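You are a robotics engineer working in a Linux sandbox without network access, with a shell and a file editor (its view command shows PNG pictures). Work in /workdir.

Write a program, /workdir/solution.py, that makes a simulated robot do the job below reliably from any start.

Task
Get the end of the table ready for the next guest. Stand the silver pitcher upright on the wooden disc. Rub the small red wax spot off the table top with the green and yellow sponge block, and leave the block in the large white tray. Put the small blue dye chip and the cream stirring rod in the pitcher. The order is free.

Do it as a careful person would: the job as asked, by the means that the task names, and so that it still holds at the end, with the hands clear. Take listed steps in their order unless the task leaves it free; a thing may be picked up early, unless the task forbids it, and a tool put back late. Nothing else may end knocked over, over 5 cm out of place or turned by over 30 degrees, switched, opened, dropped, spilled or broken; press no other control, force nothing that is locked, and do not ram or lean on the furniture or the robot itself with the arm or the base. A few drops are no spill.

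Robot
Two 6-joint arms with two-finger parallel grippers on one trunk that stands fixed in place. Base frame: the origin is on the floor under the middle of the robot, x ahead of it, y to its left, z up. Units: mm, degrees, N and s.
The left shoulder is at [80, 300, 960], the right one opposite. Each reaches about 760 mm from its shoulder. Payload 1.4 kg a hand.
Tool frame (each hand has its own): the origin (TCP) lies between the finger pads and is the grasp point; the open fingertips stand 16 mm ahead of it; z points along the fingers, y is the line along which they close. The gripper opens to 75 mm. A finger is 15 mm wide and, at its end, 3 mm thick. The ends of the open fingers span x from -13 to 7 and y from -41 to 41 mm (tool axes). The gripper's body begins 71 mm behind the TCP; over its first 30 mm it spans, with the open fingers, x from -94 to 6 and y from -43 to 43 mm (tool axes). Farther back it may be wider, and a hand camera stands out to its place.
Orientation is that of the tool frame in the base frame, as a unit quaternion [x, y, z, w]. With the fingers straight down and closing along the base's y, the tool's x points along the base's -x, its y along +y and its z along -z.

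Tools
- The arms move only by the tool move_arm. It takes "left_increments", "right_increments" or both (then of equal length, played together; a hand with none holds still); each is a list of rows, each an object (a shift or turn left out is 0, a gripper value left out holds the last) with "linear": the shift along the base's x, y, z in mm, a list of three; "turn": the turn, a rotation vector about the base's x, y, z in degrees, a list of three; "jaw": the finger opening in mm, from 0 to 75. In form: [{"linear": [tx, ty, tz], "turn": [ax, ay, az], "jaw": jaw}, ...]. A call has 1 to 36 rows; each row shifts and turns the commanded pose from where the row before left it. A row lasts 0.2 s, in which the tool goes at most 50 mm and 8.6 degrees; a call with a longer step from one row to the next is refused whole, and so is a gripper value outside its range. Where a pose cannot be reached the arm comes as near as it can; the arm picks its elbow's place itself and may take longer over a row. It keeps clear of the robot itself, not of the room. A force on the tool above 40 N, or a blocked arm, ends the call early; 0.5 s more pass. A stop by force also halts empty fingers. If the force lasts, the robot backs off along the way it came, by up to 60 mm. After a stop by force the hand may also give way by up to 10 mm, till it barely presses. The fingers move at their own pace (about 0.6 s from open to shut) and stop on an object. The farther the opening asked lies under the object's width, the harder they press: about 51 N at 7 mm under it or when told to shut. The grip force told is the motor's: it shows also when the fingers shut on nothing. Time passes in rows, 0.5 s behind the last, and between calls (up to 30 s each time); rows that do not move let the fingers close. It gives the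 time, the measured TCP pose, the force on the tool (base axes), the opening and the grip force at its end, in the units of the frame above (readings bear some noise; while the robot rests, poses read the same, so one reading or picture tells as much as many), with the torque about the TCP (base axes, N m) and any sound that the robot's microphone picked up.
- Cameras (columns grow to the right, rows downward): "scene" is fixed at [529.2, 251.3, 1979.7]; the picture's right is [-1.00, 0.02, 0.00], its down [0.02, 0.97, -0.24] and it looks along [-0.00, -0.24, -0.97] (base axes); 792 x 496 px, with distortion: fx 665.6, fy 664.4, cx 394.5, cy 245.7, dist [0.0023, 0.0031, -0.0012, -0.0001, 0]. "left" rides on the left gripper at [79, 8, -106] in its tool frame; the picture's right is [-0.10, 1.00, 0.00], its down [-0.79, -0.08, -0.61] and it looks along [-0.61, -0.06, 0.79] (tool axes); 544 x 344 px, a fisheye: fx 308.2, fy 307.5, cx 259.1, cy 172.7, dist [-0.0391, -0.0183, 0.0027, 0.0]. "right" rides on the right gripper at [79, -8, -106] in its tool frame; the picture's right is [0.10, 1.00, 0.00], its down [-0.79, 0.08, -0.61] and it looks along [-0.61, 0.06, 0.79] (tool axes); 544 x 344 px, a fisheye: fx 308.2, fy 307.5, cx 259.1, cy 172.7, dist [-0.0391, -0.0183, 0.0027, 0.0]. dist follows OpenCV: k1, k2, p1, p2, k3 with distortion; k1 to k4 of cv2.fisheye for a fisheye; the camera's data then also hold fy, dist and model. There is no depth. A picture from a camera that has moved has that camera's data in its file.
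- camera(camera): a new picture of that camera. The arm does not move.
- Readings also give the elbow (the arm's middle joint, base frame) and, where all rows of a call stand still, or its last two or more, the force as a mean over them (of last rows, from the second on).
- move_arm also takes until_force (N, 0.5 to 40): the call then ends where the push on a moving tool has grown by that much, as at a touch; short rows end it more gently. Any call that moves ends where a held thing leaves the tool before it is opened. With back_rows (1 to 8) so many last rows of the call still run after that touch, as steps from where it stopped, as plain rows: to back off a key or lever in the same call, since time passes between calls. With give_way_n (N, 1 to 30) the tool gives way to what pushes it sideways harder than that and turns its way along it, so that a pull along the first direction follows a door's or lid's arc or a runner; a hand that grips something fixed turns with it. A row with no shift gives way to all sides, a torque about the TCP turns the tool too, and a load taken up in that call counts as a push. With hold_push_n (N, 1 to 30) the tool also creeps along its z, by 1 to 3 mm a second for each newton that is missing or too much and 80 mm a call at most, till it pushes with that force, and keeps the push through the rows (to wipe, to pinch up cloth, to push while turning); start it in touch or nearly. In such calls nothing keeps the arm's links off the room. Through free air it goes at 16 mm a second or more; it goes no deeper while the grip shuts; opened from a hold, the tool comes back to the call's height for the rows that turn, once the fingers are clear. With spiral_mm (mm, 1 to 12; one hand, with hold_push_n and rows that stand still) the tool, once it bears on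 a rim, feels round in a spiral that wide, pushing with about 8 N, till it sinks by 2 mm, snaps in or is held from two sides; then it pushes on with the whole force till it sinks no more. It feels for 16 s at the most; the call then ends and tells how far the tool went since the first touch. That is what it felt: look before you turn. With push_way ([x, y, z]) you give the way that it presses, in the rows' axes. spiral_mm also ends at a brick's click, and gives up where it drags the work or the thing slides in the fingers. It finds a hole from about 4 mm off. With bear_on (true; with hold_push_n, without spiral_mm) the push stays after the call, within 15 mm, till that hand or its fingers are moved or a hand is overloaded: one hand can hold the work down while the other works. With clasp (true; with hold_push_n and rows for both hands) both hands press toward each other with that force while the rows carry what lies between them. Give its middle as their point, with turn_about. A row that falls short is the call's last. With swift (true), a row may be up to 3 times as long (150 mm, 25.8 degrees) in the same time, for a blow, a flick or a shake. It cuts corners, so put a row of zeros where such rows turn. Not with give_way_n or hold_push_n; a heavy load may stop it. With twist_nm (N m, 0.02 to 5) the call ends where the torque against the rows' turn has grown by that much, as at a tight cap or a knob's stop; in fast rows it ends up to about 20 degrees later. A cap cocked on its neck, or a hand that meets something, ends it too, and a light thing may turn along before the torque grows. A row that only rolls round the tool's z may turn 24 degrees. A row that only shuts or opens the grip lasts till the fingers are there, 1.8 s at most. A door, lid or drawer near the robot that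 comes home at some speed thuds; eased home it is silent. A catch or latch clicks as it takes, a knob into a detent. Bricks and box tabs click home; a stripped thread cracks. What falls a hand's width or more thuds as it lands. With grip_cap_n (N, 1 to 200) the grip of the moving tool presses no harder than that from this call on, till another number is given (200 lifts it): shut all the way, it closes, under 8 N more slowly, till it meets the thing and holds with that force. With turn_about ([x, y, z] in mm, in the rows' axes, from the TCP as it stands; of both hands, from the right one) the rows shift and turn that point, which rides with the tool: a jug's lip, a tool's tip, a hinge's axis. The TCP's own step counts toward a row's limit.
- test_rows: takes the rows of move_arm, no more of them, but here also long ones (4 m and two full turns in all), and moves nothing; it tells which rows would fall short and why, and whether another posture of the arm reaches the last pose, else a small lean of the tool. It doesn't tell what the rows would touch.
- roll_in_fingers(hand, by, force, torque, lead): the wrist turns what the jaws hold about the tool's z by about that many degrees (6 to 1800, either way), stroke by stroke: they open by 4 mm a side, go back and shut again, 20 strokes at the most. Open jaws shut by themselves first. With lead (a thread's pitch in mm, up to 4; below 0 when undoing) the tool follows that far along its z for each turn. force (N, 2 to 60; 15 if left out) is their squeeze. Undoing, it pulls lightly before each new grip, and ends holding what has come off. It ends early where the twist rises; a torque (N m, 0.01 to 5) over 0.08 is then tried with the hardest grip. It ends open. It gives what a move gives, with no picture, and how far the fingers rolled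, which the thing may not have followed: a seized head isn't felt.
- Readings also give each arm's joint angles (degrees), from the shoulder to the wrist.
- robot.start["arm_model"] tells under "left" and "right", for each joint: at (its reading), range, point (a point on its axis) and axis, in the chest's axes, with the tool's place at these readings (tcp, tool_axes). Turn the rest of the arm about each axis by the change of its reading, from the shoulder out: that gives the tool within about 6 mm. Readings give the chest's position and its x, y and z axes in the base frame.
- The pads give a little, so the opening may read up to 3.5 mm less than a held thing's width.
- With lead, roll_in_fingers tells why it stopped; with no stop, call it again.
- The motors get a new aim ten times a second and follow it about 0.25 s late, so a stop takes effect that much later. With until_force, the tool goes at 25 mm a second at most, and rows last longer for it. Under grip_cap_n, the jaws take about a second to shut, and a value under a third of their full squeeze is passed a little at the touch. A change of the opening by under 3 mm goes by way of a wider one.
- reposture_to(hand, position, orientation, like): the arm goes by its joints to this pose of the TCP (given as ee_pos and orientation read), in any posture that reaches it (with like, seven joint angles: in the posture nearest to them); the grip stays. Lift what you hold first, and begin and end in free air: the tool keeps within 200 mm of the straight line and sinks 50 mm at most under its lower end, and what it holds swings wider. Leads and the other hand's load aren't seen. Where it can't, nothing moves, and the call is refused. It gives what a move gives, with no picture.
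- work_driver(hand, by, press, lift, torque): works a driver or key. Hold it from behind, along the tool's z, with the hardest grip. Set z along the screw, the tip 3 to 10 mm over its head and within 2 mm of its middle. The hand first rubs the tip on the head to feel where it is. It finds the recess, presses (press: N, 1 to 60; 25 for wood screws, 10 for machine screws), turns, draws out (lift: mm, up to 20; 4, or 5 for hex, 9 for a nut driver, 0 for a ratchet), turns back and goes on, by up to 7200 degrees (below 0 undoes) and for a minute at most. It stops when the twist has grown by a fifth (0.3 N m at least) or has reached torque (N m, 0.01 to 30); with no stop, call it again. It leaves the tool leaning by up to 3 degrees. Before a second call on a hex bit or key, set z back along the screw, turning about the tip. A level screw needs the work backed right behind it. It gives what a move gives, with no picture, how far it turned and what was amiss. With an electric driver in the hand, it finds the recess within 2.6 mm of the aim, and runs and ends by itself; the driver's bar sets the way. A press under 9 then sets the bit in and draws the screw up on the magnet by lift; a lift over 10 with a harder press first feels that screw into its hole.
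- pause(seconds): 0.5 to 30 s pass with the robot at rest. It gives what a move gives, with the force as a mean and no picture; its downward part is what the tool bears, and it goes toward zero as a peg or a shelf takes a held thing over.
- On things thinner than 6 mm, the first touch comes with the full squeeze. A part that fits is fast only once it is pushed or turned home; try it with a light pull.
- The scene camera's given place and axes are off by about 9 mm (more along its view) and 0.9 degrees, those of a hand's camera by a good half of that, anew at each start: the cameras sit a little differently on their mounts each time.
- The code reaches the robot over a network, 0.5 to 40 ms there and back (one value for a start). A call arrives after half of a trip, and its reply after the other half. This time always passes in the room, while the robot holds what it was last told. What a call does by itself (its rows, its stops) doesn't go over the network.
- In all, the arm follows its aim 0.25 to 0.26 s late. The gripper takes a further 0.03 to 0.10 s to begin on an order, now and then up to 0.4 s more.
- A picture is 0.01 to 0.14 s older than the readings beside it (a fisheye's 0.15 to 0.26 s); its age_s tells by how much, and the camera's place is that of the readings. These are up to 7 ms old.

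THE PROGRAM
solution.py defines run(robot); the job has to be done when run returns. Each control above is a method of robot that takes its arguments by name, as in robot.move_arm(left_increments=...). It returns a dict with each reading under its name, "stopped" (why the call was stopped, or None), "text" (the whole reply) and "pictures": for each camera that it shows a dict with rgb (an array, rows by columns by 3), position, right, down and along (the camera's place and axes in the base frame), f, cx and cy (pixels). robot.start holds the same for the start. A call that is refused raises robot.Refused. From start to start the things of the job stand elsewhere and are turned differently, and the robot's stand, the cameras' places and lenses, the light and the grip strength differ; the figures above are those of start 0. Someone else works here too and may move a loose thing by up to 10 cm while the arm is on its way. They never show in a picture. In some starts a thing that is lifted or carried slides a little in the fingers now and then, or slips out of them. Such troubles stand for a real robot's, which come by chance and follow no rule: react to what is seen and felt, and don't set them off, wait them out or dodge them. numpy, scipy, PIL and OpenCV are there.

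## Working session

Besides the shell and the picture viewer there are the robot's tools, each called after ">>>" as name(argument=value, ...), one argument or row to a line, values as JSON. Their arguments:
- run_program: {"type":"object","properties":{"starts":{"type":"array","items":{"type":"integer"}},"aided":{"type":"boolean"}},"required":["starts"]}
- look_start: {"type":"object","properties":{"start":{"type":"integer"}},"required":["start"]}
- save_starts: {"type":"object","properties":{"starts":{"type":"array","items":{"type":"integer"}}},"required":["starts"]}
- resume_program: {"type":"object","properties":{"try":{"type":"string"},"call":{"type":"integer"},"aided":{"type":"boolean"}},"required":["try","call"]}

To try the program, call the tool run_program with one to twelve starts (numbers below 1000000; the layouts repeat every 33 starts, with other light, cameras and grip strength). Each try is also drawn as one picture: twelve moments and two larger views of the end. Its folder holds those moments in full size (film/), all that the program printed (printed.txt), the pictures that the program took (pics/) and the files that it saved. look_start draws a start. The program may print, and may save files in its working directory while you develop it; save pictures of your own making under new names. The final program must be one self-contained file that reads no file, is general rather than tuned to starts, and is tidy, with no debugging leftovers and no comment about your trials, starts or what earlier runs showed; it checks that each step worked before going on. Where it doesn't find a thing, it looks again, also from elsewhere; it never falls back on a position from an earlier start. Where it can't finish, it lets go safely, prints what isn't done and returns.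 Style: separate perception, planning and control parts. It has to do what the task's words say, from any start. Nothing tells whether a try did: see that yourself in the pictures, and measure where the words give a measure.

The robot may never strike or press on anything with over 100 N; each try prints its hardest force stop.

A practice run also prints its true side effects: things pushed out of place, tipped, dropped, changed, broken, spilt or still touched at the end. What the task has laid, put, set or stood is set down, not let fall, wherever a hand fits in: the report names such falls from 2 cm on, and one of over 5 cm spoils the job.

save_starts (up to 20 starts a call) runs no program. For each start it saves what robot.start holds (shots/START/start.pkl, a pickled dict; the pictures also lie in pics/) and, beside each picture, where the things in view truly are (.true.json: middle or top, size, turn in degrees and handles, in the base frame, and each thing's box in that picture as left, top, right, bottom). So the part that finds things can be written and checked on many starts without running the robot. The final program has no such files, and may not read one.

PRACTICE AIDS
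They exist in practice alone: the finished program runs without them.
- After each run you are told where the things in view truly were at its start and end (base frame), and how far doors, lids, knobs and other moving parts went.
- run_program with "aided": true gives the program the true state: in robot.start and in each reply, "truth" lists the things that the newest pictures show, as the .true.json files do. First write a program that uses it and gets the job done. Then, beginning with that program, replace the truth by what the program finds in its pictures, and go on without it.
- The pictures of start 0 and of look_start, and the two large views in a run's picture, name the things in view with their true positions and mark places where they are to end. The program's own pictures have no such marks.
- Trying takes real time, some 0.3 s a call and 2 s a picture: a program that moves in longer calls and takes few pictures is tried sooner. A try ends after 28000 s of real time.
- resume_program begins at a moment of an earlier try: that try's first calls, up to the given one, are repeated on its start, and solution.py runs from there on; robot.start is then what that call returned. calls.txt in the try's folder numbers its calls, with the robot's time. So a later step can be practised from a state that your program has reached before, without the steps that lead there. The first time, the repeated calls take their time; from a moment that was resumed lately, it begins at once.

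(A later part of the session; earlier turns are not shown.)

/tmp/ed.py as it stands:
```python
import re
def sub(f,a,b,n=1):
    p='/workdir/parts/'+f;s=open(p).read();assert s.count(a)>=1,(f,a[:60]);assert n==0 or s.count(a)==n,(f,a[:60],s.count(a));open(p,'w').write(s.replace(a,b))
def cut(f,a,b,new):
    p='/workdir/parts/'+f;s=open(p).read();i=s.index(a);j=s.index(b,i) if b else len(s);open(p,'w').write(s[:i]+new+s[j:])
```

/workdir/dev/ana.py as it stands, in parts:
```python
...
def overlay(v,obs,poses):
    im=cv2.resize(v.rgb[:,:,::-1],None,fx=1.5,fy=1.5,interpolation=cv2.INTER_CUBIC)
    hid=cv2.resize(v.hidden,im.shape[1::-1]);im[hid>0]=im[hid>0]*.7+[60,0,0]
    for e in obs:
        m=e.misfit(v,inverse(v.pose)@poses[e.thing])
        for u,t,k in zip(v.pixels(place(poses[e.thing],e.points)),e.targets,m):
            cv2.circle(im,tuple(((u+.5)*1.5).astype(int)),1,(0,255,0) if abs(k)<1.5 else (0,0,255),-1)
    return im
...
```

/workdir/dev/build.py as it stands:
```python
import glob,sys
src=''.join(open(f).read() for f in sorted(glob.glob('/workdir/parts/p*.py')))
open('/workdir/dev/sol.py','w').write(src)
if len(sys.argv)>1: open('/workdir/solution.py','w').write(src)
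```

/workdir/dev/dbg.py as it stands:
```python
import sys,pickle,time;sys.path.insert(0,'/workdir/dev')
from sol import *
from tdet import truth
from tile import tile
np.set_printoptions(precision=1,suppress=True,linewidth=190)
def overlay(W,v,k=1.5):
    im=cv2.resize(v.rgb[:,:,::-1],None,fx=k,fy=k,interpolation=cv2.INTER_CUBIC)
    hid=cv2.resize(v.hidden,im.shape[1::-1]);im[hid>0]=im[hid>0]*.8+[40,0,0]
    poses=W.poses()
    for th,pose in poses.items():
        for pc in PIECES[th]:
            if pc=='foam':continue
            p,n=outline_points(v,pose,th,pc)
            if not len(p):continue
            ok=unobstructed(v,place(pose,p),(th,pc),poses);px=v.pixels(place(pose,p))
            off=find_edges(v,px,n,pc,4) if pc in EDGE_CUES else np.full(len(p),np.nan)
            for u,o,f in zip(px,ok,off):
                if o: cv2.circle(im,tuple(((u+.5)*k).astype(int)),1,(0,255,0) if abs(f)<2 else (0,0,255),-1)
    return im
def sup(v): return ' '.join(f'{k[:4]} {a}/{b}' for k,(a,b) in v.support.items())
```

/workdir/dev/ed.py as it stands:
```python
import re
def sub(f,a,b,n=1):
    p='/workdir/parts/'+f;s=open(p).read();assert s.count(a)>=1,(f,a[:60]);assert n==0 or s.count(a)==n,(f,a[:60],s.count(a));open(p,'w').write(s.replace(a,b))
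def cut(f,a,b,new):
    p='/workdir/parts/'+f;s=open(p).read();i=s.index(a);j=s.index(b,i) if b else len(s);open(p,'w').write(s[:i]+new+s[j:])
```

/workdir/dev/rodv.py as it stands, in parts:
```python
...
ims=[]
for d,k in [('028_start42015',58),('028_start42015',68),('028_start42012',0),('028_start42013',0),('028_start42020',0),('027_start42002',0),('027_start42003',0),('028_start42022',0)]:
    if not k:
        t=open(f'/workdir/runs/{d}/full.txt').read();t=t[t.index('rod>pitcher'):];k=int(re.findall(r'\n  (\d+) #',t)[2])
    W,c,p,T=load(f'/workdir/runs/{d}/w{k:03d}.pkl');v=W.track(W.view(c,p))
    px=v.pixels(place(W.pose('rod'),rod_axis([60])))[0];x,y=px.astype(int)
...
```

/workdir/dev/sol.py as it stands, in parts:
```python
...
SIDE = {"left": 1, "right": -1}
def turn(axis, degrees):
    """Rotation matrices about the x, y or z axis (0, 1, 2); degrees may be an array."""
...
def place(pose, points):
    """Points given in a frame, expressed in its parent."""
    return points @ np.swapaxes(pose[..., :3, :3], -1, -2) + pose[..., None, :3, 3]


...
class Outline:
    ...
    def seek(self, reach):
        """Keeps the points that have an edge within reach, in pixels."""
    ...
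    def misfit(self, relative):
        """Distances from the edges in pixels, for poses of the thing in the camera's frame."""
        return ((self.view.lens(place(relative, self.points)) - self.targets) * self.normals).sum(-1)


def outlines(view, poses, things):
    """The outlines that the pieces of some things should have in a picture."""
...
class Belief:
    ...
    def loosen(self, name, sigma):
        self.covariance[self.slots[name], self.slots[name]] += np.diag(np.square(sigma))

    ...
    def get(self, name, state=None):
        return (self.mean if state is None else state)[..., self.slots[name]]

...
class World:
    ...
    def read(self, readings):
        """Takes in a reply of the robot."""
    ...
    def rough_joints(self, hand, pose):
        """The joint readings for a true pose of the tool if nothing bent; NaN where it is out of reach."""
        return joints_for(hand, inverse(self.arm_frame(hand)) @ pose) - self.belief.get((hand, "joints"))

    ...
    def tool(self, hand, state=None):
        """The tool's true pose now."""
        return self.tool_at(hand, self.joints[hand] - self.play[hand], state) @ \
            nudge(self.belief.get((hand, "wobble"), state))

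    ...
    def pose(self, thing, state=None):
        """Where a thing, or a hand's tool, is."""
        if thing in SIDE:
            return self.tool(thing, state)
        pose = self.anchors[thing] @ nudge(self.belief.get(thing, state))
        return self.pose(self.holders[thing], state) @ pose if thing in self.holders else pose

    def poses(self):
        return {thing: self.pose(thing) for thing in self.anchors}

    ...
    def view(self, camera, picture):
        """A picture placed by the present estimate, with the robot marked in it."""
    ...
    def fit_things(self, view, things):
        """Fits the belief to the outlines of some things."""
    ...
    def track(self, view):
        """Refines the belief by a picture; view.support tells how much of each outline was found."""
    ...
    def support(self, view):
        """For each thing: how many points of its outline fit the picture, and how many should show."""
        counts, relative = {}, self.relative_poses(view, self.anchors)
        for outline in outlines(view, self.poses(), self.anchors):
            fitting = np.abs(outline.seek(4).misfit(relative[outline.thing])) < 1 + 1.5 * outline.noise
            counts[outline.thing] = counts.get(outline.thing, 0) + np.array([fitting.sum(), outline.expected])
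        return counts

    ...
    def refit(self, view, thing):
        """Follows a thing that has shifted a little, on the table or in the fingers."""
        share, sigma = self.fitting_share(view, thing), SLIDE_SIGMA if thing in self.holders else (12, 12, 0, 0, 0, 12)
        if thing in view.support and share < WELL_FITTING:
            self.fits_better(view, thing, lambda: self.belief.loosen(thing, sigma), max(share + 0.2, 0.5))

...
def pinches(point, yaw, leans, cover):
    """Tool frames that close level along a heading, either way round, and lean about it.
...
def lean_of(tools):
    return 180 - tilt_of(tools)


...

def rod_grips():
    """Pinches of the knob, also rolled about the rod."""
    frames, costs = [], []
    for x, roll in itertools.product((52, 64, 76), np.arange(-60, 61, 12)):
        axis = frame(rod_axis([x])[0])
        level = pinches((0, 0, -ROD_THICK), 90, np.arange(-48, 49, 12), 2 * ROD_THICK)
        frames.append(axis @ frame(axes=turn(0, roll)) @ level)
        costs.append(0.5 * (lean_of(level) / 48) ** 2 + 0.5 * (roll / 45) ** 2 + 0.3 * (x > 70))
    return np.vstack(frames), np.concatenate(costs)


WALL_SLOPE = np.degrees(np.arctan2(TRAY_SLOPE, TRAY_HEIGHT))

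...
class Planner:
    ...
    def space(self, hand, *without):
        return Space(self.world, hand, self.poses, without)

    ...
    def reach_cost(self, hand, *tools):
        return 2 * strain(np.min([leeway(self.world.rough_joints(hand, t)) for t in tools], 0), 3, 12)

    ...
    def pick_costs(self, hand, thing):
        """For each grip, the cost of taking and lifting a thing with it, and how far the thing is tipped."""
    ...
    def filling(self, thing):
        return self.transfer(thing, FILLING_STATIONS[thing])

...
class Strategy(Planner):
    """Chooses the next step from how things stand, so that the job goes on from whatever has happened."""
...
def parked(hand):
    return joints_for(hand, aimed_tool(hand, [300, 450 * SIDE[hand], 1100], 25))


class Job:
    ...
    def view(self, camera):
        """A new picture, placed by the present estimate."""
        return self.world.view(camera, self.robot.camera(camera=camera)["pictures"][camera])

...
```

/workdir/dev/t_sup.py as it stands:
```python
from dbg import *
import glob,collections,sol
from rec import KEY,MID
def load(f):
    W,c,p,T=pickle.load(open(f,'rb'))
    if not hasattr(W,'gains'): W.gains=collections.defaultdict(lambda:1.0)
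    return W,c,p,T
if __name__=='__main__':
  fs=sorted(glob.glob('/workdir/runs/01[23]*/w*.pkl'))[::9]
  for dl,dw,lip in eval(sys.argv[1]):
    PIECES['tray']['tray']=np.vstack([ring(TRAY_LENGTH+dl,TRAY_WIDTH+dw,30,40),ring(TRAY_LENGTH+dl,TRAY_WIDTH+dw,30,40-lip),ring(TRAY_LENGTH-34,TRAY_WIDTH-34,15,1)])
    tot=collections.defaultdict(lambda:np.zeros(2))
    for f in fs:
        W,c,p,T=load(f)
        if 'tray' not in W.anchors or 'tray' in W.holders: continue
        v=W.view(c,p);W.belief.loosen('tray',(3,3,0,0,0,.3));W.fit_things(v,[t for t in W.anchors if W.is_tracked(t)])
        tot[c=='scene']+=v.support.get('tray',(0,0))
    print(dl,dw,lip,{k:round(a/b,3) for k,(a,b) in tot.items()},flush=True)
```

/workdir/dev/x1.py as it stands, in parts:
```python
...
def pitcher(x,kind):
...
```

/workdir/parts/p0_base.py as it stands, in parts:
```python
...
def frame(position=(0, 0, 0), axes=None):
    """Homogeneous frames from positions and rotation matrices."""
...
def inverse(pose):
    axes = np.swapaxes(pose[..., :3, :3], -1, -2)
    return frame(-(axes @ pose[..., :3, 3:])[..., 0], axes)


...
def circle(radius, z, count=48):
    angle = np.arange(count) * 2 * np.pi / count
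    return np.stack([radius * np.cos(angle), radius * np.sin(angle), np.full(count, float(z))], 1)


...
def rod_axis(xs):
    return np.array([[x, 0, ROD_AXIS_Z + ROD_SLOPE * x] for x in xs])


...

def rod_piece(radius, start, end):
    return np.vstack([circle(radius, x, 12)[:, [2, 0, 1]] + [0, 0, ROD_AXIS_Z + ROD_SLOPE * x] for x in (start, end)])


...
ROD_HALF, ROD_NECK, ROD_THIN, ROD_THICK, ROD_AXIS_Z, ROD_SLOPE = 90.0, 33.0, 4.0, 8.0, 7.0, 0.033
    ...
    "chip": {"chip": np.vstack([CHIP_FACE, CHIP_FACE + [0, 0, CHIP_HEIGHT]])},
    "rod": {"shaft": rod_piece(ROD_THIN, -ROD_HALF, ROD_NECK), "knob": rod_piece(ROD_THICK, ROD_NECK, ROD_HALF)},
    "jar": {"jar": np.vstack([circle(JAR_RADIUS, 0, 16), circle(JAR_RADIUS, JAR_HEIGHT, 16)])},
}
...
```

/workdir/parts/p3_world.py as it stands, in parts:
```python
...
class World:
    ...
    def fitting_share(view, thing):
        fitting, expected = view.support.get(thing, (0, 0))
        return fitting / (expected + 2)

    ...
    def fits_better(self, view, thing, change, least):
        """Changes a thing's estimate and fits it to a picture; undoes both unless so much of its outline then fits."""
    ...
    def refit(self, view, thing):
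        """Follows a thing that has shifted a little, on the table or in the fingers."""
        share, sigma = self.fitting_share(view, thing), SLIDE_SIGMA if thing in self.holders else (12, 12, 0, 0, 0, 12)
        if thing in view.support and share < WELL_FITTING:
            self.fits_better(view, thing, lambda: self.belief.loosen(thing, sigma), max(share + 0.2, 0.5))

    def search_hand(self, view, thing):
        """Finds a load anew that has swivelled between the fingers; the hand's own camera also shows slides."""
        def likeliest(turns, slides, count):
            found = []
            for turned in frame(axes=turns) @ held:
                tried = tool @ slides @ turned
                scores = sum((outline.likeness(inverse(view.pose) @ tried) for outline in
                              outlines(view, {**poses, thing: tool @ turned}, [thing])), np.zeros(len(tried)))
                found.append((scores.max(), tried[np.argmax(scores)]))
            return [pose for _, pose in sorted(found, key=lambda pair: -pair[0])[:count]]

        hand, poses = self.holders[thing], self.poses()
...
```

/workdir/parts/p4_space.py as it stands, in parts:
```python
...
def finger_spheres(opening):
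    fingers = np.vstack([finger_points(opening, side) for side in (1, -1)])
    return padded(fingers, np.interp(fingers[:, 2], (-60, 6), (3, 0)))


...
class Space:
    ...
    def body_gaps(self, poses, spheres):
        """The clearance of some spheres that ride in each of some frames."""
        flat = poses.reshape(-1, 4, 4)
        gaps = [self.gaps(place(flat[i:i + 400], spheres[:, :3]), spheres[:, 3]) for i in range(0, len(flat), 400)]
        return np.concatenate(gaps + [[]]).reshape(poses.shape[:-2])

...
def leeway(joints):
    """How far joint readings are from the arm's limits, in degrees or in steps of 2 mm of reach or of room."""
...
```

View /workdir/view/t.png

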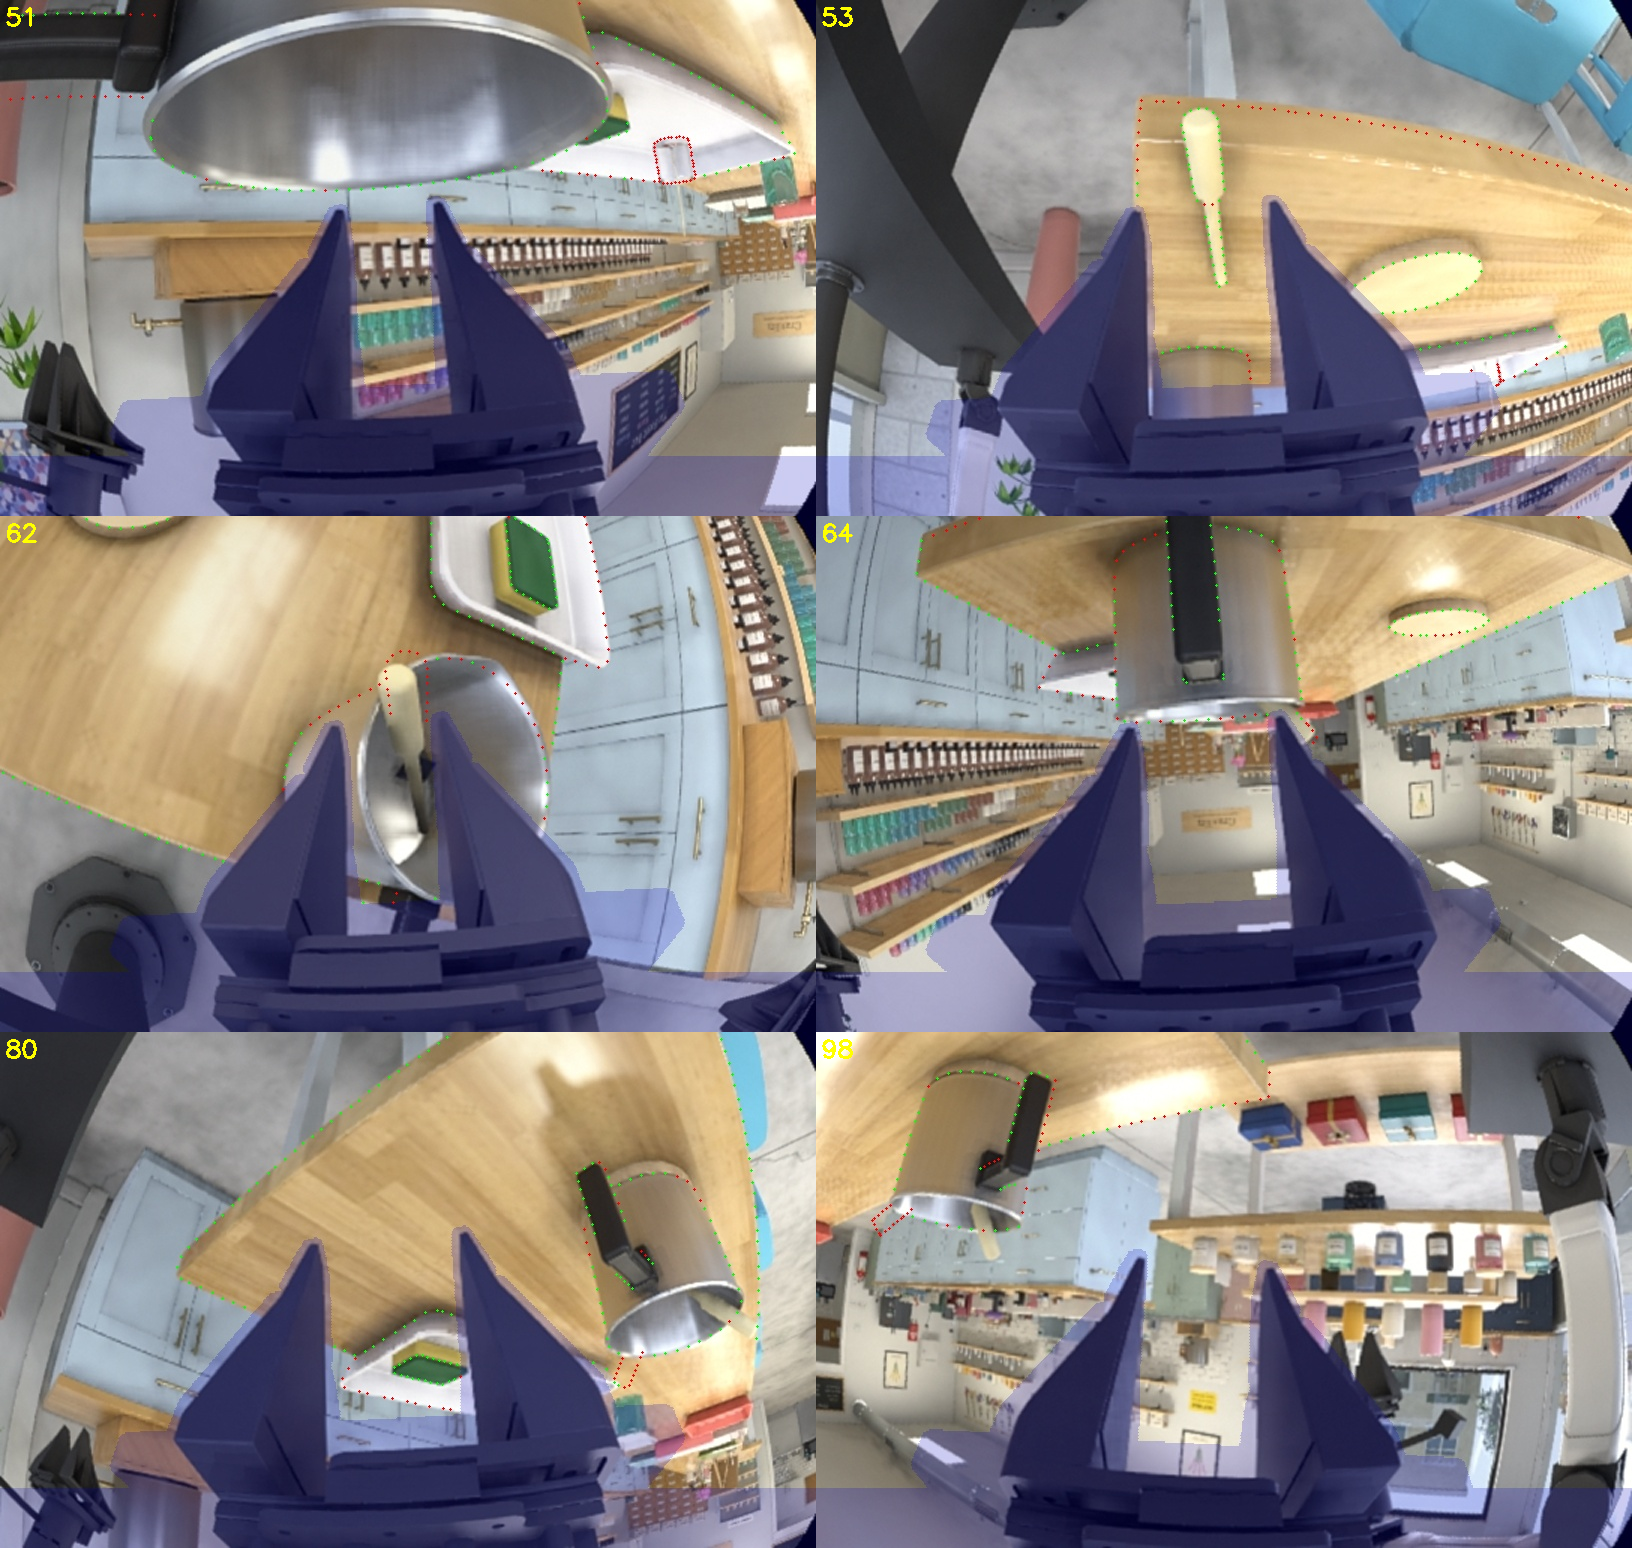

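```bash
cd /workdir; cp -r parts parts_v6; cd dev; cat > rode.py <<'E'
from t_sup import *
import re,os
rows=[]
for f in sorted(glob.glob('/workdir/runs/02[4678]_*/full.txt')):
    t=open(f).read()
    for m in re.finditer('rod>pitcher',t):
        ks=[int(k) for k in re.findall(r'\n  (\d+) #',t[m.start():])[:3]]
        if len(ks)<3: continue
        o=[]
        for k in (ks[0],ks[2]):
            W,c,p,T=load(f'{os.path.dirname(f)}/w{k:03d}.pkl')
            if c=='scene':continue
            b=W.pose('rod');v=W.track(W.view(c,p));W.refit(v,'rod')
            tr=[x for x in T if 'rod' in x['name']]
            # best lengthwise shift by edge count
            def n(dx):
                P={**W.poses(),'rod':W.pose('rod')@frame((dx,0,0))};rel=inverse(v.pose)@P['rod'];os_=outlines(v,P,['rod']);e=sum(o.expected for o in os_)
                return sum(np.exp(-(o.seek(4).misfit(rel)/1.5)**2).sum() for o in os_)/max(e,1)
            s=[n(dx) for dx in range(-12,13,2)]
            a,e=v.support.get('rod',(0,1))
            o.append((a/e,(np.argmax(s)-6)*2,(inverse(b)@W.pose('rod'))[0,3]))
        if len(o)==2: rows.append(np.ravel(o));print(f.split('/')[3],np.round(np.ravel(o),2).tolist()) if len(sys.argv)>1 else 0
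r=np.array(rows);print(len(r),'share',r[:,[0,3]].mean(0).round(3).tolist(),'|dx|',np.abs(r[:,[1,4]]).mean(0),'n>=6',(np.abs(r[:,[1,4]])>=6).sum(0))
E
time python3 rode.py
python3 - <<'E'
from ed import *
sub('p0_base.py','''def rod_piece(radius, start, end):
    return np.vstack([circle(radius, x, 12)[:, [2, 0, 1]] + [0, 0, ROD_AXIS_Z + ROD_SLOPE * x] for x in (start, end)])
''','''def rod_piece(xs, radii):
    return np.vstack([circle(radius, 0, 12)[:, [2, 0, 1]] + point for point, radius in zip(rod_axis(xs), radii)])
''')
sub('p0_base.py','''    "rod": {"shaft": rod_piece(ROD_THIN, -ROD_HALF, ROD_NECK), "knob": rod_piece(ROD_THICK, ROD_NECK, ROD_HALF)},
''','''    "rod": {"shaft": rod_piece((-ROD_HALF, 3 - ROD_HALF, ROD_NECK), (2, ROD_THIN, ROD_THIN)),
            "knob": rod_piece((ROD_NECK - 1, ROD_NECK + 4, ROD_HALF - 2, ROD_HALF), (ROD_THIN, ROD_THICK, ROD_THICK, 6))},
''')
E
python3 build.py; python3 rode.py
```

```text
48 share [0.795, 0.792] |dx| [2.6 3.1] n>=6 [ 9 13]
48 share [0.835, 0.833] |dx| [1.8 2. ] n>=6 [6 9]
real	0m25.012s
user	0m45.163s
sys	0m0.276s
```

```bash
cd /workdir/dev; python3 - <<'E'
from ed import *
sub('p3_world.py','''            self.fits_better(view, thing, lambda: self.belief.loosen(thing, sigma), max(share + 0.2, 0.5))
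''','''            self.fits_better(view, thing, lambda: self.belief.loosen(thing, sigma), max(share + 0.2, 0.5))
        if thing == "rod" and thing in view.support:
            self.refit_lengthwise(view, thing)

    def refit_lengthwise(self, view, thing):
        """Tries a long thing farther along its line, where its sides would fit as well but its ends would not."""
        def slide(length):
            self.anchors[thing] = self.anchors[thing] @ frame((length, 0, 0))
            self.belief.loosen(thing, (4, 0, 0, 0, 0, 0))

        for length in (-5, 5, -10, 10):
            self.fits_better(view, thing, lambda: slide(length), max(self.fitting_share(view, thing) + 0.04, 0.5))
''')
E
python3 build.py; time python3 rode.py v | awk '{ if (NF<7 || $0 ~ /share/) print; else {gsub(/[\[\],]/,""); if ($5<0.72 || $6>=4 || $6<=-4 || $7>6 || $7<-6) print}}'
```

```text
024_start33124 0.74 0.0 -5.28 0.82 0.0 -6.12
024_start33220 0.96 0.0 -5.93 0.96 0.0 -6.21
026_start41011 0.75 -2.0 -0.18 0.76 -6.0 -0.18
028_start42015 0.37 -10.0 -0.47 0.69 0.0 -7.58
48 share [0.856, 0.881] |dx| [0.8 0.5] n>=6 [2 1]
real	0m47.883s
user	1m28.642s
sys	0m0.223s
```

```bash
cd /workdir/dev; cat > q.py <<'E'
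from t_sup import *
import re,os
L=[('028_start42015',k) for k in (58,63,68)]
for d in ['028_start42013','028_start42022','027_start42000','027_start42006']:
    t=open(f'/workdir/runs/{d}/full.txt').read();t=t[t.index('rod>pitcher'):];L.append((d,int(re.findall(r'\n  (\d+) #',t)[2])))
ims=[]
for d,k in L:
    W,c,p,T=load(f'/workdir/runs/{d}/w{k+1:03d}.pkl');rel=lambda:place(inverse(W.tool('left'))@W.pose('rod'),rod_axis([70]))[0]
    a=rel()
    W,c,p,T=load(f'/workdir/runs/{d}/w{k:03d}.pkl');v=W.track(W.view(c,p));W.refit(v,'rod');b=rel();s1=sup(v)
    best=None
    for i in range(3):
        W.belief.loosen(('left','wobble'),np.multiply(WOBBLE_SIGMA,3));W.fit_things(v,['table','rod'])
    print(d,k,a,b,s1,rel(),sup(v),W.belief.get(('left','mount')),W.belief.get(('left','joints')));ims.append(overlay(W,v))
cv2.imwrite('/workdir/view/t.png',np.vstack([np.hstack(ims[:2]),np.hstack(ims[2:4])]))
E
python3 q.py
```

```text
028_start42015 58 [ 5.9  1.5 52.7] [13.1  1.4 55.3] tabl 21/32 rod 22/32 [14.4  1.6 54.1] tabl 27/33 rod 20/31 [-3.7 -0.1  4.1 -0.  -0.3 -0.1] [ 0.3  0.1 -0.6 -3.4 -0.1 -2.3]
028_start42015 63 [ 4.3 -1.6 57.4] [ 9.6 -1.6 56.7] tabl 35/41 rod 28/32 [ 9.9 -1.5 57.1] tabl 37/41 rod 28/32 [-3.6 -0.1  4.1 -0.  -0.3 -0.1] [ 0.3 -0.  -0.5 -3.5 -0.  -2.3]
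028_start42015 68 [-1.6 -1.1 60.7] [-0.6 -1.1 61.1] tabl 38/65 rod 33/38 [ 0.6 -1.  60.9] tabl 37/64 rod 29/36 [-3.6 -0.1  4.3  0.  -0.4 -0.1] [ 0.3 -0.4 -0.  -3.7 -0.  -2.3]
028_start42013 48 [ 5.4 -3.6 53.7] [ 3.5 -3.6 53.6] tabl 34/41 disc 11/11 rod 31/37 [ 3.9 -3.7 53.3] tabl 41/41 disc 11/11 rod 31/37 [-1.7 -1.7 -2.8 -0.1  0.1  0.2] [ 0.1 -0.8  0.4 -1.   0.7  2.8]
028_start42022 36 [ 4.2 -0.8 57. ] [ 3.3 -0.7 56.5] tabl 41/45 rod 27/35 [ 3.7 -0.7 55.5] tabl 44/46 rod 27/35 [5.4 1.2 0.4 0.3 0.2 0. ] [-0.3 -0.5 -0.  -0.1 -1.3  1.1]
027_start42000 38 [ 4.7 -1.7 56.7] [ 4.2 -1.7 55.9] tabl 33/50 rod 31/37 [ 4.1 -1.7 55.9] tabl 37/50 rod 31/37 [-0.7 -6.1 -2.3  0.2 -0.1  0.1] [ 0.2 -0.8  0.6  1.4 -0.3  0.4]
027_start42006 53 [ 5.3  1.  57.9] [ 4.4  1.1 57.2] tabl 43/45 rod 26/34 [ 4.4  1.1 56.9] tabl 44/45 rod 26/34 [-0.8  0.7 -4.3 -0.1 -0.2  0. ] [-0.6 -0.6  0.5 -0.6 -1.2 -1.3]
```

View /workdir/view/t.png

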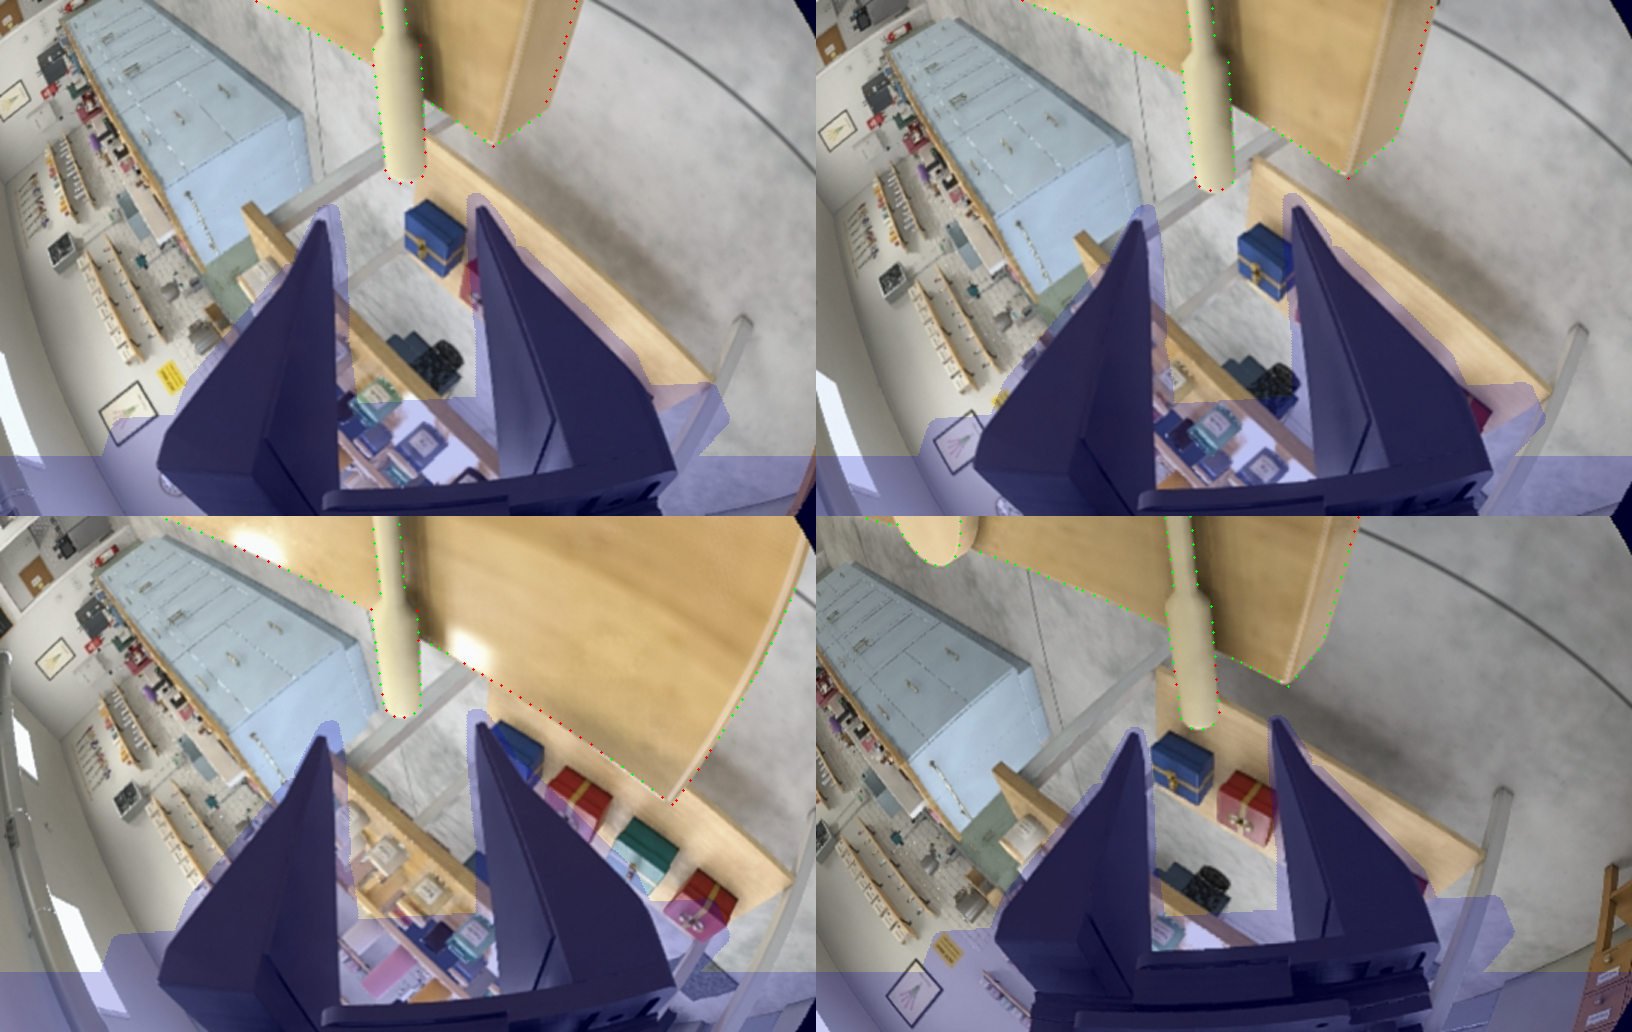

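```bash
cd /workdir/dev; cat > rodp.py <<'E'
from t_sup import *
from rec import d
import re,os
for f in sorted(glob.glob('/workdir/runs/02[4678]_*/full.txt')):
    t=open(f).read()
    for m in re.finditer('rod>pitcher.*',t):
        k=int(re.findall(r'\n  (\d+) #',t[m.start():])[0])
        W,c,p,T=load(f'{os.path.dirname(f)}/w{k+2:03d}.pkl');v=W.track(W.view(c,p));W.refit(v,'rod')
        for h in SIDE: W.joints[h]=parked(h)
        t0=time.time();s=Strategy(W).filling('rod')
        if not s.hand: print(f.split('/')[3],m.group(0),'NONE');continue
        ax=place(inverse(s.grip),rod_axis(np.arange(0,91)));i=np.argmin(np.abs(ax[:,0]+5));roll=np.degrees(np.arcsin(s.grip[2,1]))
        if abs(roll)>15 or s.cost>1: print(f.split('/')[3],m.group(0),'->',d(s),'x',i,'z %.0f'%ax[i,2],'roll %.0f'%roll,'%.1fs'%(time.time()-t0))
E
python3 rodp.py; python3 - <<'E'
from ed import *
cut('p5_plan.py','def rod_grips():','WALL_SLOPE =','''def rod_grips():
    """Pinches of the knob, also rolled about the rod; those had better reach deeper, or it rolls away from them."""
    frames, costs = [], []
    level = pinches((0, 0, -ROD_THICK), 90, np.arange(-48, 49, 12), 2 * ROD_THICK)
    for x, roll in itertools.product((52, 64, 76), np.arange(-60, 61, 12)):
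        for share in (1, 0.5) if roll else (1,):
            frames.append(frame(rod_axis([x])[0], turn(0, roll)) @ level @ frame((0, 0, share * abs(roll) / 5)))
            costs.append(0.5 * (lean_of(level) / 48) ** 2 + 0.5 * (roll / 45 / share) ** 2 + 0.3 * (x > 70))
    return np.vstack(frames), np.concatenate(costs)


''')
E
python3 build.py; echo; python3 rodp.py; grep -n -A3 "^def rod_grips" sol.py; grep -n -B3 "^WALL_SLOPE" sol.py
```

```text
024_start23487 rod>pitcher 3.5 l/38 -> rod>pitcher 3.3 l/38 x 77 z 10 roll -36 0.2s
027_start42000 rod>pitcher 2.6 l/38 -> rod>pitcher 2.9 l/38 x 77 z 10 roll -36 0.2s
027_start42006 rod>pitcher 3.5 l/38 -> rod>pitcher 3.2 l/38 x 77 z 10 roll -36 0.2s
028_start42013 rod>pitcher 2.6 l/38 -> rod>pitcher 2.1 l/38 x 77 z 10 roll -36 0.2s
028_start42015 rod>pitcher 1.2 l/49 -> rod>pitcher 2.7 l/38 x 77 z 10 roll -36 0.2s
028_start42015 rod>pitcher 1.8 l/49 -> rod>pitcher 2.5 l/49 x 77 z 10 roll -48 0.1s
028_start42015 rod>pitcher 11.0 l/52+10 -> rod>pitcher 9.6 l/52+10 x 68 z 12 roll -48 0.1s
028_start42022 rod>pitcher 2.8 l/38 -> rod>pitcher 2.5 l/38 x 77 z 10 roll -36 0.2s

024_start23487 rod>pitcher 3.5 l/38 -> rod>pitcher 4.2 l/38 x 77 z 3 roll -36 0.3s
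027_start42000 rod>pitcher 2.6 l/38 -> rod>pitcher 4.0 l/38 x 77 z 3 roll -36 0.2s
027_start42006 rod>pitcher 3.5 l/38 -> rod>pitcher 3.9 l/38 x 77 z 3 roll -36 0.2s
028_start42013 rod>pitcher 2.6 l/38 -> rod>pitcher 3.3 l/38 x 77 z 3 roll -36 0.3s
028_start42015 rod>pitcher 1.2 l/49 -> rod>pitcher 4.0 l/38+10 x 77 z 3 roll -36 0.3s
028_start42015 rod>pitcher 1.8 l/49 -> rod>pitcher 4.3 l/49 x 77 z 1 roll -48 0.3s
028_start42015 rod>pitcher 11.0 l/52+10 NONE
028_start42020 rod>pitcher 0.7 l/38 -> rod>pitcher 1.3 l/38 x 68 z 13 roll 12 1.3s
028_start42022 rod>pitcher 2.8 l/38 -> rod>pitcher 4.0 l/38 x 77 z 3 roll -36 0.3s
1626:def rod_grips():
1627-    """Pinches of the knob, also rolled about the rod; those had better reach deeper, or it rolls away from them."""
1628-    frames, costs = [], []
1629-    level = pinches((0, 0, -ROD_THICK), 90, np.arange(-48, 49, 12), 2 * ROD_THICK)
1634-    return np.vstack(frames), np.concatenate(costs)
1635-
1636-
1637:WALL_SLOPE = np.degrees(np.arctan2(TRAY_SLOPE, TRAY_HEIGHT))
```

```bash
cd /workdir/dev; sed -n 1,135p ../parts/p4_space.py; cat > q.py <<'E'
from t_sup import *
from rec import d
import re,os
for r in ['028_start42015','028_start42013','028_start42022','027_start42000','028_start42020']:
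    t=open(f'/workdir/runs/{r}/full.txt').read();t=t[t.index('rod>pitcher'):];k=int(re.findall(r'\n  (\d+) #',t)[2])
    W,c,p,T=load(f'/workdir/runs/{r}/w{k:03d}.pkl');v=W.track(W.view(c,p));W.refit(v,'rod')
    for h in SIDE: W.joints[h]=parked(h)
    P=Strategy(W);cs,tips=P.pick_costs('left','rod');print(r,place(inverse(W.pose('table'))@W.pose('rod'),rod_axis([90]))[0])
    for j in np.argsort(cs)[:6]:
        g=GRIPS['rod'][0][j];tool=W.pose('rod')@g
        ax=place(inverse(g),rod_axis(np.arange(0,91)));i=np.argmin(np.abs(ax[:,0]+5));roll=np.degrees(np.arcsin(g[2,1]))
        sp=P.space('left','rod')
        print('  cost %.1f own %.1f reach %.1f'%(cs[j],GRIPS['rod'][1][j],P.reach_cost('left',tool)),'leeway %.0f'%leeway(W.rough_joints('left',tool)),'x',i,'z %.0f roll %.0f lean %.0f'%(ax[i,2],roll,lean_of(g)),'tip',tips[j],'gap table %.1f'%sp.body_gaps(tool,finger_spheres(42)),'%.1f'%sp.body_gaps(tool,finger_spheres(16)),'rod %.1f'%P.space('left','table').body_gaps(tool,finger_spheres(42)))
E
python3 q.py
```

```text
# ======================================================================================
# Planning: free space, and ways through it
# ======================================================================================

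FAR = 45.0


def box_distance(points, middle, half, corner=0.0):
    """The signed distance from a box with rounded corners, in two or three dimensions."""
    beyond = np.abs(points - middle) - (np.asarray(half) - corner)
    return np.linalg.norm(np.maximum(beyond, 0), axis=-1) + np.minimum(beyond.max(-1), 0) - corner


def segment_distance(points, start, end):
    along, offset = np.subtract(end, start), points - start
    return np.linalg.norm(offset - np.clip(offset @ along / (along @ along), 0, 1)[..., None] * along, axis=-1)


def distance_to(thing, points):
    """The signed distance of points, given in a thing's frame, from its surface."""
    if thing == "table":
        return box_distance(points, (TABLE_LENGTH / 2, 0, -200), (TABLE_LENGTH / 2, TABLE_WIDTH / 2, 200))
    if thing == "stand":
        return box_distance(points, (0, 0, 450), (135, 480, 450))
    if thing == "sponge":
        half = np.array([SPONGE_LENGTH, SPONGE_WIDTH, SPONGE_HEIGHT]) / 2
        return box_distance(points, half * UP, half)
    if thing == "chip":
        return box_distance(points, (0, 0, 0), (CHIP_LENGTH / 2, CHIP_WIDTH / 2, CHIP_HEIGHT), 6)
    if thing == "rod":
        tip, neck, end = rod_axis([-ROD_HALF + ROD_THIN, ROD_NECK + ROD_THICK, ROD_HALF - ROD_THICK])
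        return np.minimum(segment_distance(points, tip, neck) - ROD_THIN,
                          segment_distance(points, neck, end) - ROD_THICK)
    if thing == "tray":
        outside = box_distance(points[..., :2], 0, (TRAY_LENGTH / 2, TRAY_WIDTH / 2), 30)
        section, foot = np.stack([outside, points[..., 2]], -1), (-TRAY_SLOPE - 2, 0)
        return np.minimum(segment_distance(section, (-4, TRAY_HEIGHT - 4), foot),
                          segment_distance(section, foot, (-TRAY_WIDTH, 0))) - TRAY_FLOOR
    section = np.stack([np.hypot(points[..., 0], points[..., 1]), points[..., 2]], -1)
    if thing in ("disc", "wax"):
        return box_distance(section, 0, (DISC_RADIUS, DISC_HEIGHT) if thing == "disc" else (WAX_RADIUS, 1))
    if thing == "jar":
        return np.minimum(box_distance(section, 0, (JAR_RADIUS + 5, JAR_HEIGHT)),
                          box_distance(section, 0, (WICK_RADIUS + 8, WICK_HEIGHT)))
    foot, (inner, outer), (low, high) = (PITCHER_RADIUS - 1.5, 1.5), HANDLE_X, HANDLE_Z
    return np.minimum.reduce([
        segment_distance(section, foot, (PITCHER_LIP - 1.5, PITCHER_HEIGHT - 1.5)) - 1.5,
        segment_distance(section, foot, (0, 1.5)) - 1.5,
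        segment_distance(points, (-PITCHER_LIP, 0, PITCHER_HEIGHT - 12), (-PITCHER_LIP - 5, 0, PITCHER_HEIGHT - 4)) - 4,
        box_distance(points, ((inner + outer) / 2, 0, (low + high) / 2),
                     ((outer - inner) / 2, HANDLE_HALF_WIDTH, (high - low) / 2)),
        box_distance(points, ((PITCHER_LIP + outer) / 2, 0, high - 6),
                     ((outer - PITCHER_LIP) / 2, HANDLE_HALF_WIDTH, 6)),
        box_distance(points, (PITCHER_LIP + 5, 0, high - 16), (6, HANDLE_HALF_WIDTH + 2, 17))])


def padded(points, radius):
    """Spheres as rows of x, y, z and radius."""
    return np.column_stack([points, np.broadcast_to(radius, len(points))])


ROD_STATIONS = np.linspace(-ROD_HALF + ROD_THIN, ROD_HALF - ROD_THICK, 36)
PITCHER_RINGS = ((20, 0), (40, 0), (PITCHER_RADIUS, 0), (60, 18), (60.5, 36), (61, 70), (PITCHER_LIP, PITCHER_HEIGHT))
HANDLE_POINTS = box(HANDLE_X, (-HANDLE_HALF_WIDTH, HANDLE_HALF_WIDTH), np.linspace(*HANDLE_Z, 7))

# Spheres that stand for each thing while it is carried, and how far each thing extends from its origin.
BODIES = {
    "sponge": padded(box(np.linspace(-1, 1, 9), np.linspace(-1, 1, 7), (0, 1, 2))
                     * [SPONGE_LENGTH / 2, SPONGE_WIDTH / 2, SPONGE_HEIGHT / 2], 0),
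    "chip": padded(PIECES["chip"]["chip"], 0),
    "rod": padded(rod_axis(ROD_STATIONS), np.where(ROD_STATIONS > ROD_NECK, ROD_THICK, ROD_THIN)),
    "pitcher": padded(np.vstack([circle(radius, z, 32) for radius, z in PITCHER_RINGS] + [HANDLE_POINTS]), 0),
    "tray": padded(np.vstack([padded(along_polygon(ring(TRAY_LENGTH - inset, TRAY_WIDTH - inset, 30, 0), 10)[0], z)
                              for inset, z in ((2 * TRAY_SLOPE, 2), (TRAY_SLOPE, 20), (0, TRAY_HEIGHT - 4))]), 0),
}
EXTENT = {"table": np.inf, "stand": np.inf, "tray": 245, "pitcher": 160, "disc": 62, "jar": 130, "sponge": 64,
          "chip": 20, "rod": 92, "wax": WAX_RADIUS}


# The hand as spheres in the tool's frame, padded more where its shape and place are less sure.
HAND_BODY = np.vstack([padded(PALM, 5), padded(MOTORS, 7), padded(CAMERA_ARM, 6)])
HAND_CORNERS = np.vstack([padded(box((-94, 6), (-43, 43), (-71,)), 5), padded(CAMERA_ARM[-12:], 6)])
HAND_HULL = np.vstack([box((-94, 6), (-43, 43), (-71,)), box((0,), (-41, 41), (FINGERTIP,)),
                       box((102,), (-20, 20), (-114,)), box((86,), (0,), (-98, -130)), box((-70, -18), (0,), (-200,))])


def finger_spheres(opening):
    fingers = np.vstack([finger_points(opening, side) for side in (1, -1)])
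    return padded(fingers, np.interp(fingers[:, 2], (-60, 6), (3, 0)))


def carried_spheres(world, hand):
    """The spheres of a hand and of all that rides with it, in its tool's frame."""
    spheres = [HAND_BODY, finger_spheres(world.opening(hand))]
    for thing in world.riding_with(hand):
        relative = inverse(world.tool(hand)) @ world.pose(thing)
        spheres.append(padded(place(relative, BODIES[thing][:, :3]), BODIES[thing][:, 3]))
    return np.vstack(spheres)


class Space:
    """The room for one arm among some things, the other arm being parked."""

    def __init__(self, world, hand, poses=None, without=()):
        self.world, self.hand = world, hand
        poses = world.poses() if poses is None else poses
        self.poses = {thing: pose for thing, pose in {**poses, "stand": np.eye(4)}.items() if thing not in without}

    def gaps(self, points, radii):
        """For each set of spheres, its least distance from the things."""
        gaps = np.full(points.shape[:-1], FAR)
        radii = np.broadcast_to(radii, gaps.shape)
        for thing, pose in self.poses.items():
            if np.isfinite(EXTENT[thing]):
                near = np.square(points - pose[:3, 3]).sum(-1) < np.square(EXTENT[thing] + FAR + radii)
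            else:
                near = points[..., 2] < TABLE_Z + FAR + radii
            distance = distance_to(thing, (points[near] - pose[:3, 3]) @ pose[:3, :3]) - radii[near]
            gaps[near] = np.minimum(gaps[near], distance)
        return gaps.min(-1)

    def body_gaps(self, poses, spheres):
        """The clearance of some spheres that ride in each of some frames."""
        flat = poses.reshape(-1, 4, 4)
        gaps = [self.gaps(place(flat[i:i + 400], spheres[:, :3]), spheres[:, 3]) for i in range(0, len(flat), 400)]
        return np.concatenate(gaps + [[]]).reshape(poses.shape[:-2])

    def arm_gaps(self, joints, spheres):
        """The clearance of the arm, and of spheres that ride with its tool, at some joint readings."""
        joints = np.nan_to_num(joints)
        centres, radii = arm_spheres(self.hand, joints)
        return np.minimum(self.body_gaps(self.world.tool_at(self.hand, joints), spheres),
                          self.gaps(centres[..., 3:, :], radii[3:] + 5))
028_start42015 [ 28. 319.  10.]
  cost 1.8 own 0.7 reach 0.0 leeway 18 x 80 z 5 roll -36 lean 42 tip 0 gap table 0.2 6.0 rod 12.6
  cost 2.6 own 0.7 reach 1.4 leeway 4 x 83 z 9 roll -24 lean 42 tip 10 gap table 3.3 8.9 rod 12.7
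  cost 2.7 own 1.7 reach 0.0 leeway 19 x 80 z 8 roll -36 lean 42 tip 0 gap table -0.3 6.6 rod 12.8
  cost 2.8 own 1.2 reach 1.3 leeway 5 x 83 z 11 roll -24 lean 42 tip 10 gap table 3.9 8.9 rod 12.9
  cost 3.2 own 0.9 reach 0.0 leeway 26 x 83 z 7 roll -36 lean 49 tip 0 gap table -1.6 6.1 rod 12.6
  cost 3.3 own 1.9 reach 0.0 leeway 27 x 83 z 10 roll -36 lean 49 tip 0 gap table 0.4 6.4 rod 12.7
028_start42013 [ 28.5 318.7  10.3]
  cost 1.7 own 0.7 reach 0.0 leeway 20 x 80 z 5 roll -36 lean 42 tip 0 gap table 0.4 6.1 rod 12.6
  cost 1.9 own 0.7 reach 0.7 leeway 7 x 83 z 9 roll -24 lean 42 tip 10 gap table 3.4 8.9 rod 12.7
  cost 2.1 own 1.2 reach 0.7 leeway 7 x 83 z 11 roll -24 lean 42 tip 10 gap table 3.8 8.9 rod 12.9
  cost 2.6 own 1.7 reach 0.0 leeway 20 x 80 z 8 roll -36 lean 42 tip 0 gap table -0.2 6.6 rod 12.8
  cost 3.0 own 0.7 reach 0.2 leeway 9 x 77 z 3 roll -36 lean 38 tip 0 gap table 0.0 4.8 rod 12.5
  cost 3.1 own 0.9 reach 0.0 leeway 27 x 83 z 7 roll -36 lean 49 tip 0 gap table -1.4 6.1 rod 12.6
028_start42022 [ 29.3 317.5  10. ]
  cost 1.7 own 0.7 reach 0.5 leeway 7 x 83 z 9 roll -24 lean 42 tip 10 gap table 3.0 7.7 rod 12.7
  cost 2.0 own 1.2 reach 0.4 leeway 8 x 83 z 11 roll -24 lean 42 tip 10 gap table 2.6 7.9 rod 12.9
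  cost 2.2 own 0.7 reach 0.0 leeway 21 x 80 z 5 roll -36 lean 42 tip 0 gap table 0.1 5.2 rod 12.6
  cost 3.1 own 1.0 reach 0.3 leeway 8 x 86 z 6 roll 24 lean 33 tip 0 gap table -0.6 4.7 rod 12.4
  cost 3.1 own 1.7 reach 0.0 leeway 22 x 80 z 8 roll -36 lean 42 tip 0 gap table -0.4 5.5 rod 12.8
  cost 3.4 own 0.6 reach 0.4 leeway 8 x 86 z 4 roll 24 lean 33 tip 0 gap table -2.6 2.7 rod 12.2
027_start42000 [ 27.4 317.2  10.2]
  cost 1.1 own 0.7 reach 0.1 leeway 10 x 83 z 9 roll -24 lean 42 tip 0 gap table 3.1 7.6 rod 12.7
  cost 1.4 own 1.2 reach 0.1 leeway 10 x 83 z 11 roll -24 lean 42 tip 0 gap table 2.4 7.9 rod 12.9
  cost 2.3 own 0.7 reach 0.0 leeway 24 x 80 z 5 roll -36 lean 42 tip 0 gap table -0.2 5.2 rod 12.6
  cost 2.6 own 1.0 reach 0.1 leeway 10 x 86 z 6 roll 24 lean 33 tip 0 gap table -0.4 4.9 rod 12.4
  cost 2.8 own 0.6 reach 0.1 leeway 10 x 86 z 4 roll 24 lean 33 tip 0 gap table -2.4 2.9 rod 12.2
  cost 3.0 own 0.5 reach 1.1 leeway 5 x 80 z 3 roll 24 lean 27 tip 10 gap table -1.5 3.8 rod 12.6
028_start42020 [ 27.4 317.6  10.4]
  cost 0.2 own 0.1 reach 0.0 leeway 23 x 54 z 9 roll 0 lean 24 tip 0 gap table 1.1 1.2 rod 12.7
  cost 0.2 own 0.0 reach 0.0 leeway 17 x 60 z 9 roll 0 lean 12 tip 0 gap table 1.3 1.4 rod 13.0
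  cost 0.3 own 0.1 reach 0.0 leeway 20 x 42 z 9 roll 0 lean 24 tip 0 gap table 0.7 0.8 rod 7.2
  cost 0.4 own 0.0 reach 0.0 leeway 14 x 48 z 9 roll 0 lean 12 tip 0 gap table 0.9 1.0 rod 7.5
  cost 0.4 own 0.4 reach 0.0 leeway 26 x 66 z 9 roll 0 lean 24 tip 0 gap table 2.6 3.6 rod 13.0
  cost 0.5 own 0.5 reach 0.0 leeway 36 x 52 z 17 roll 0 lean 48 tip 0 gap table 1.5 1.6 rod 11.9
```

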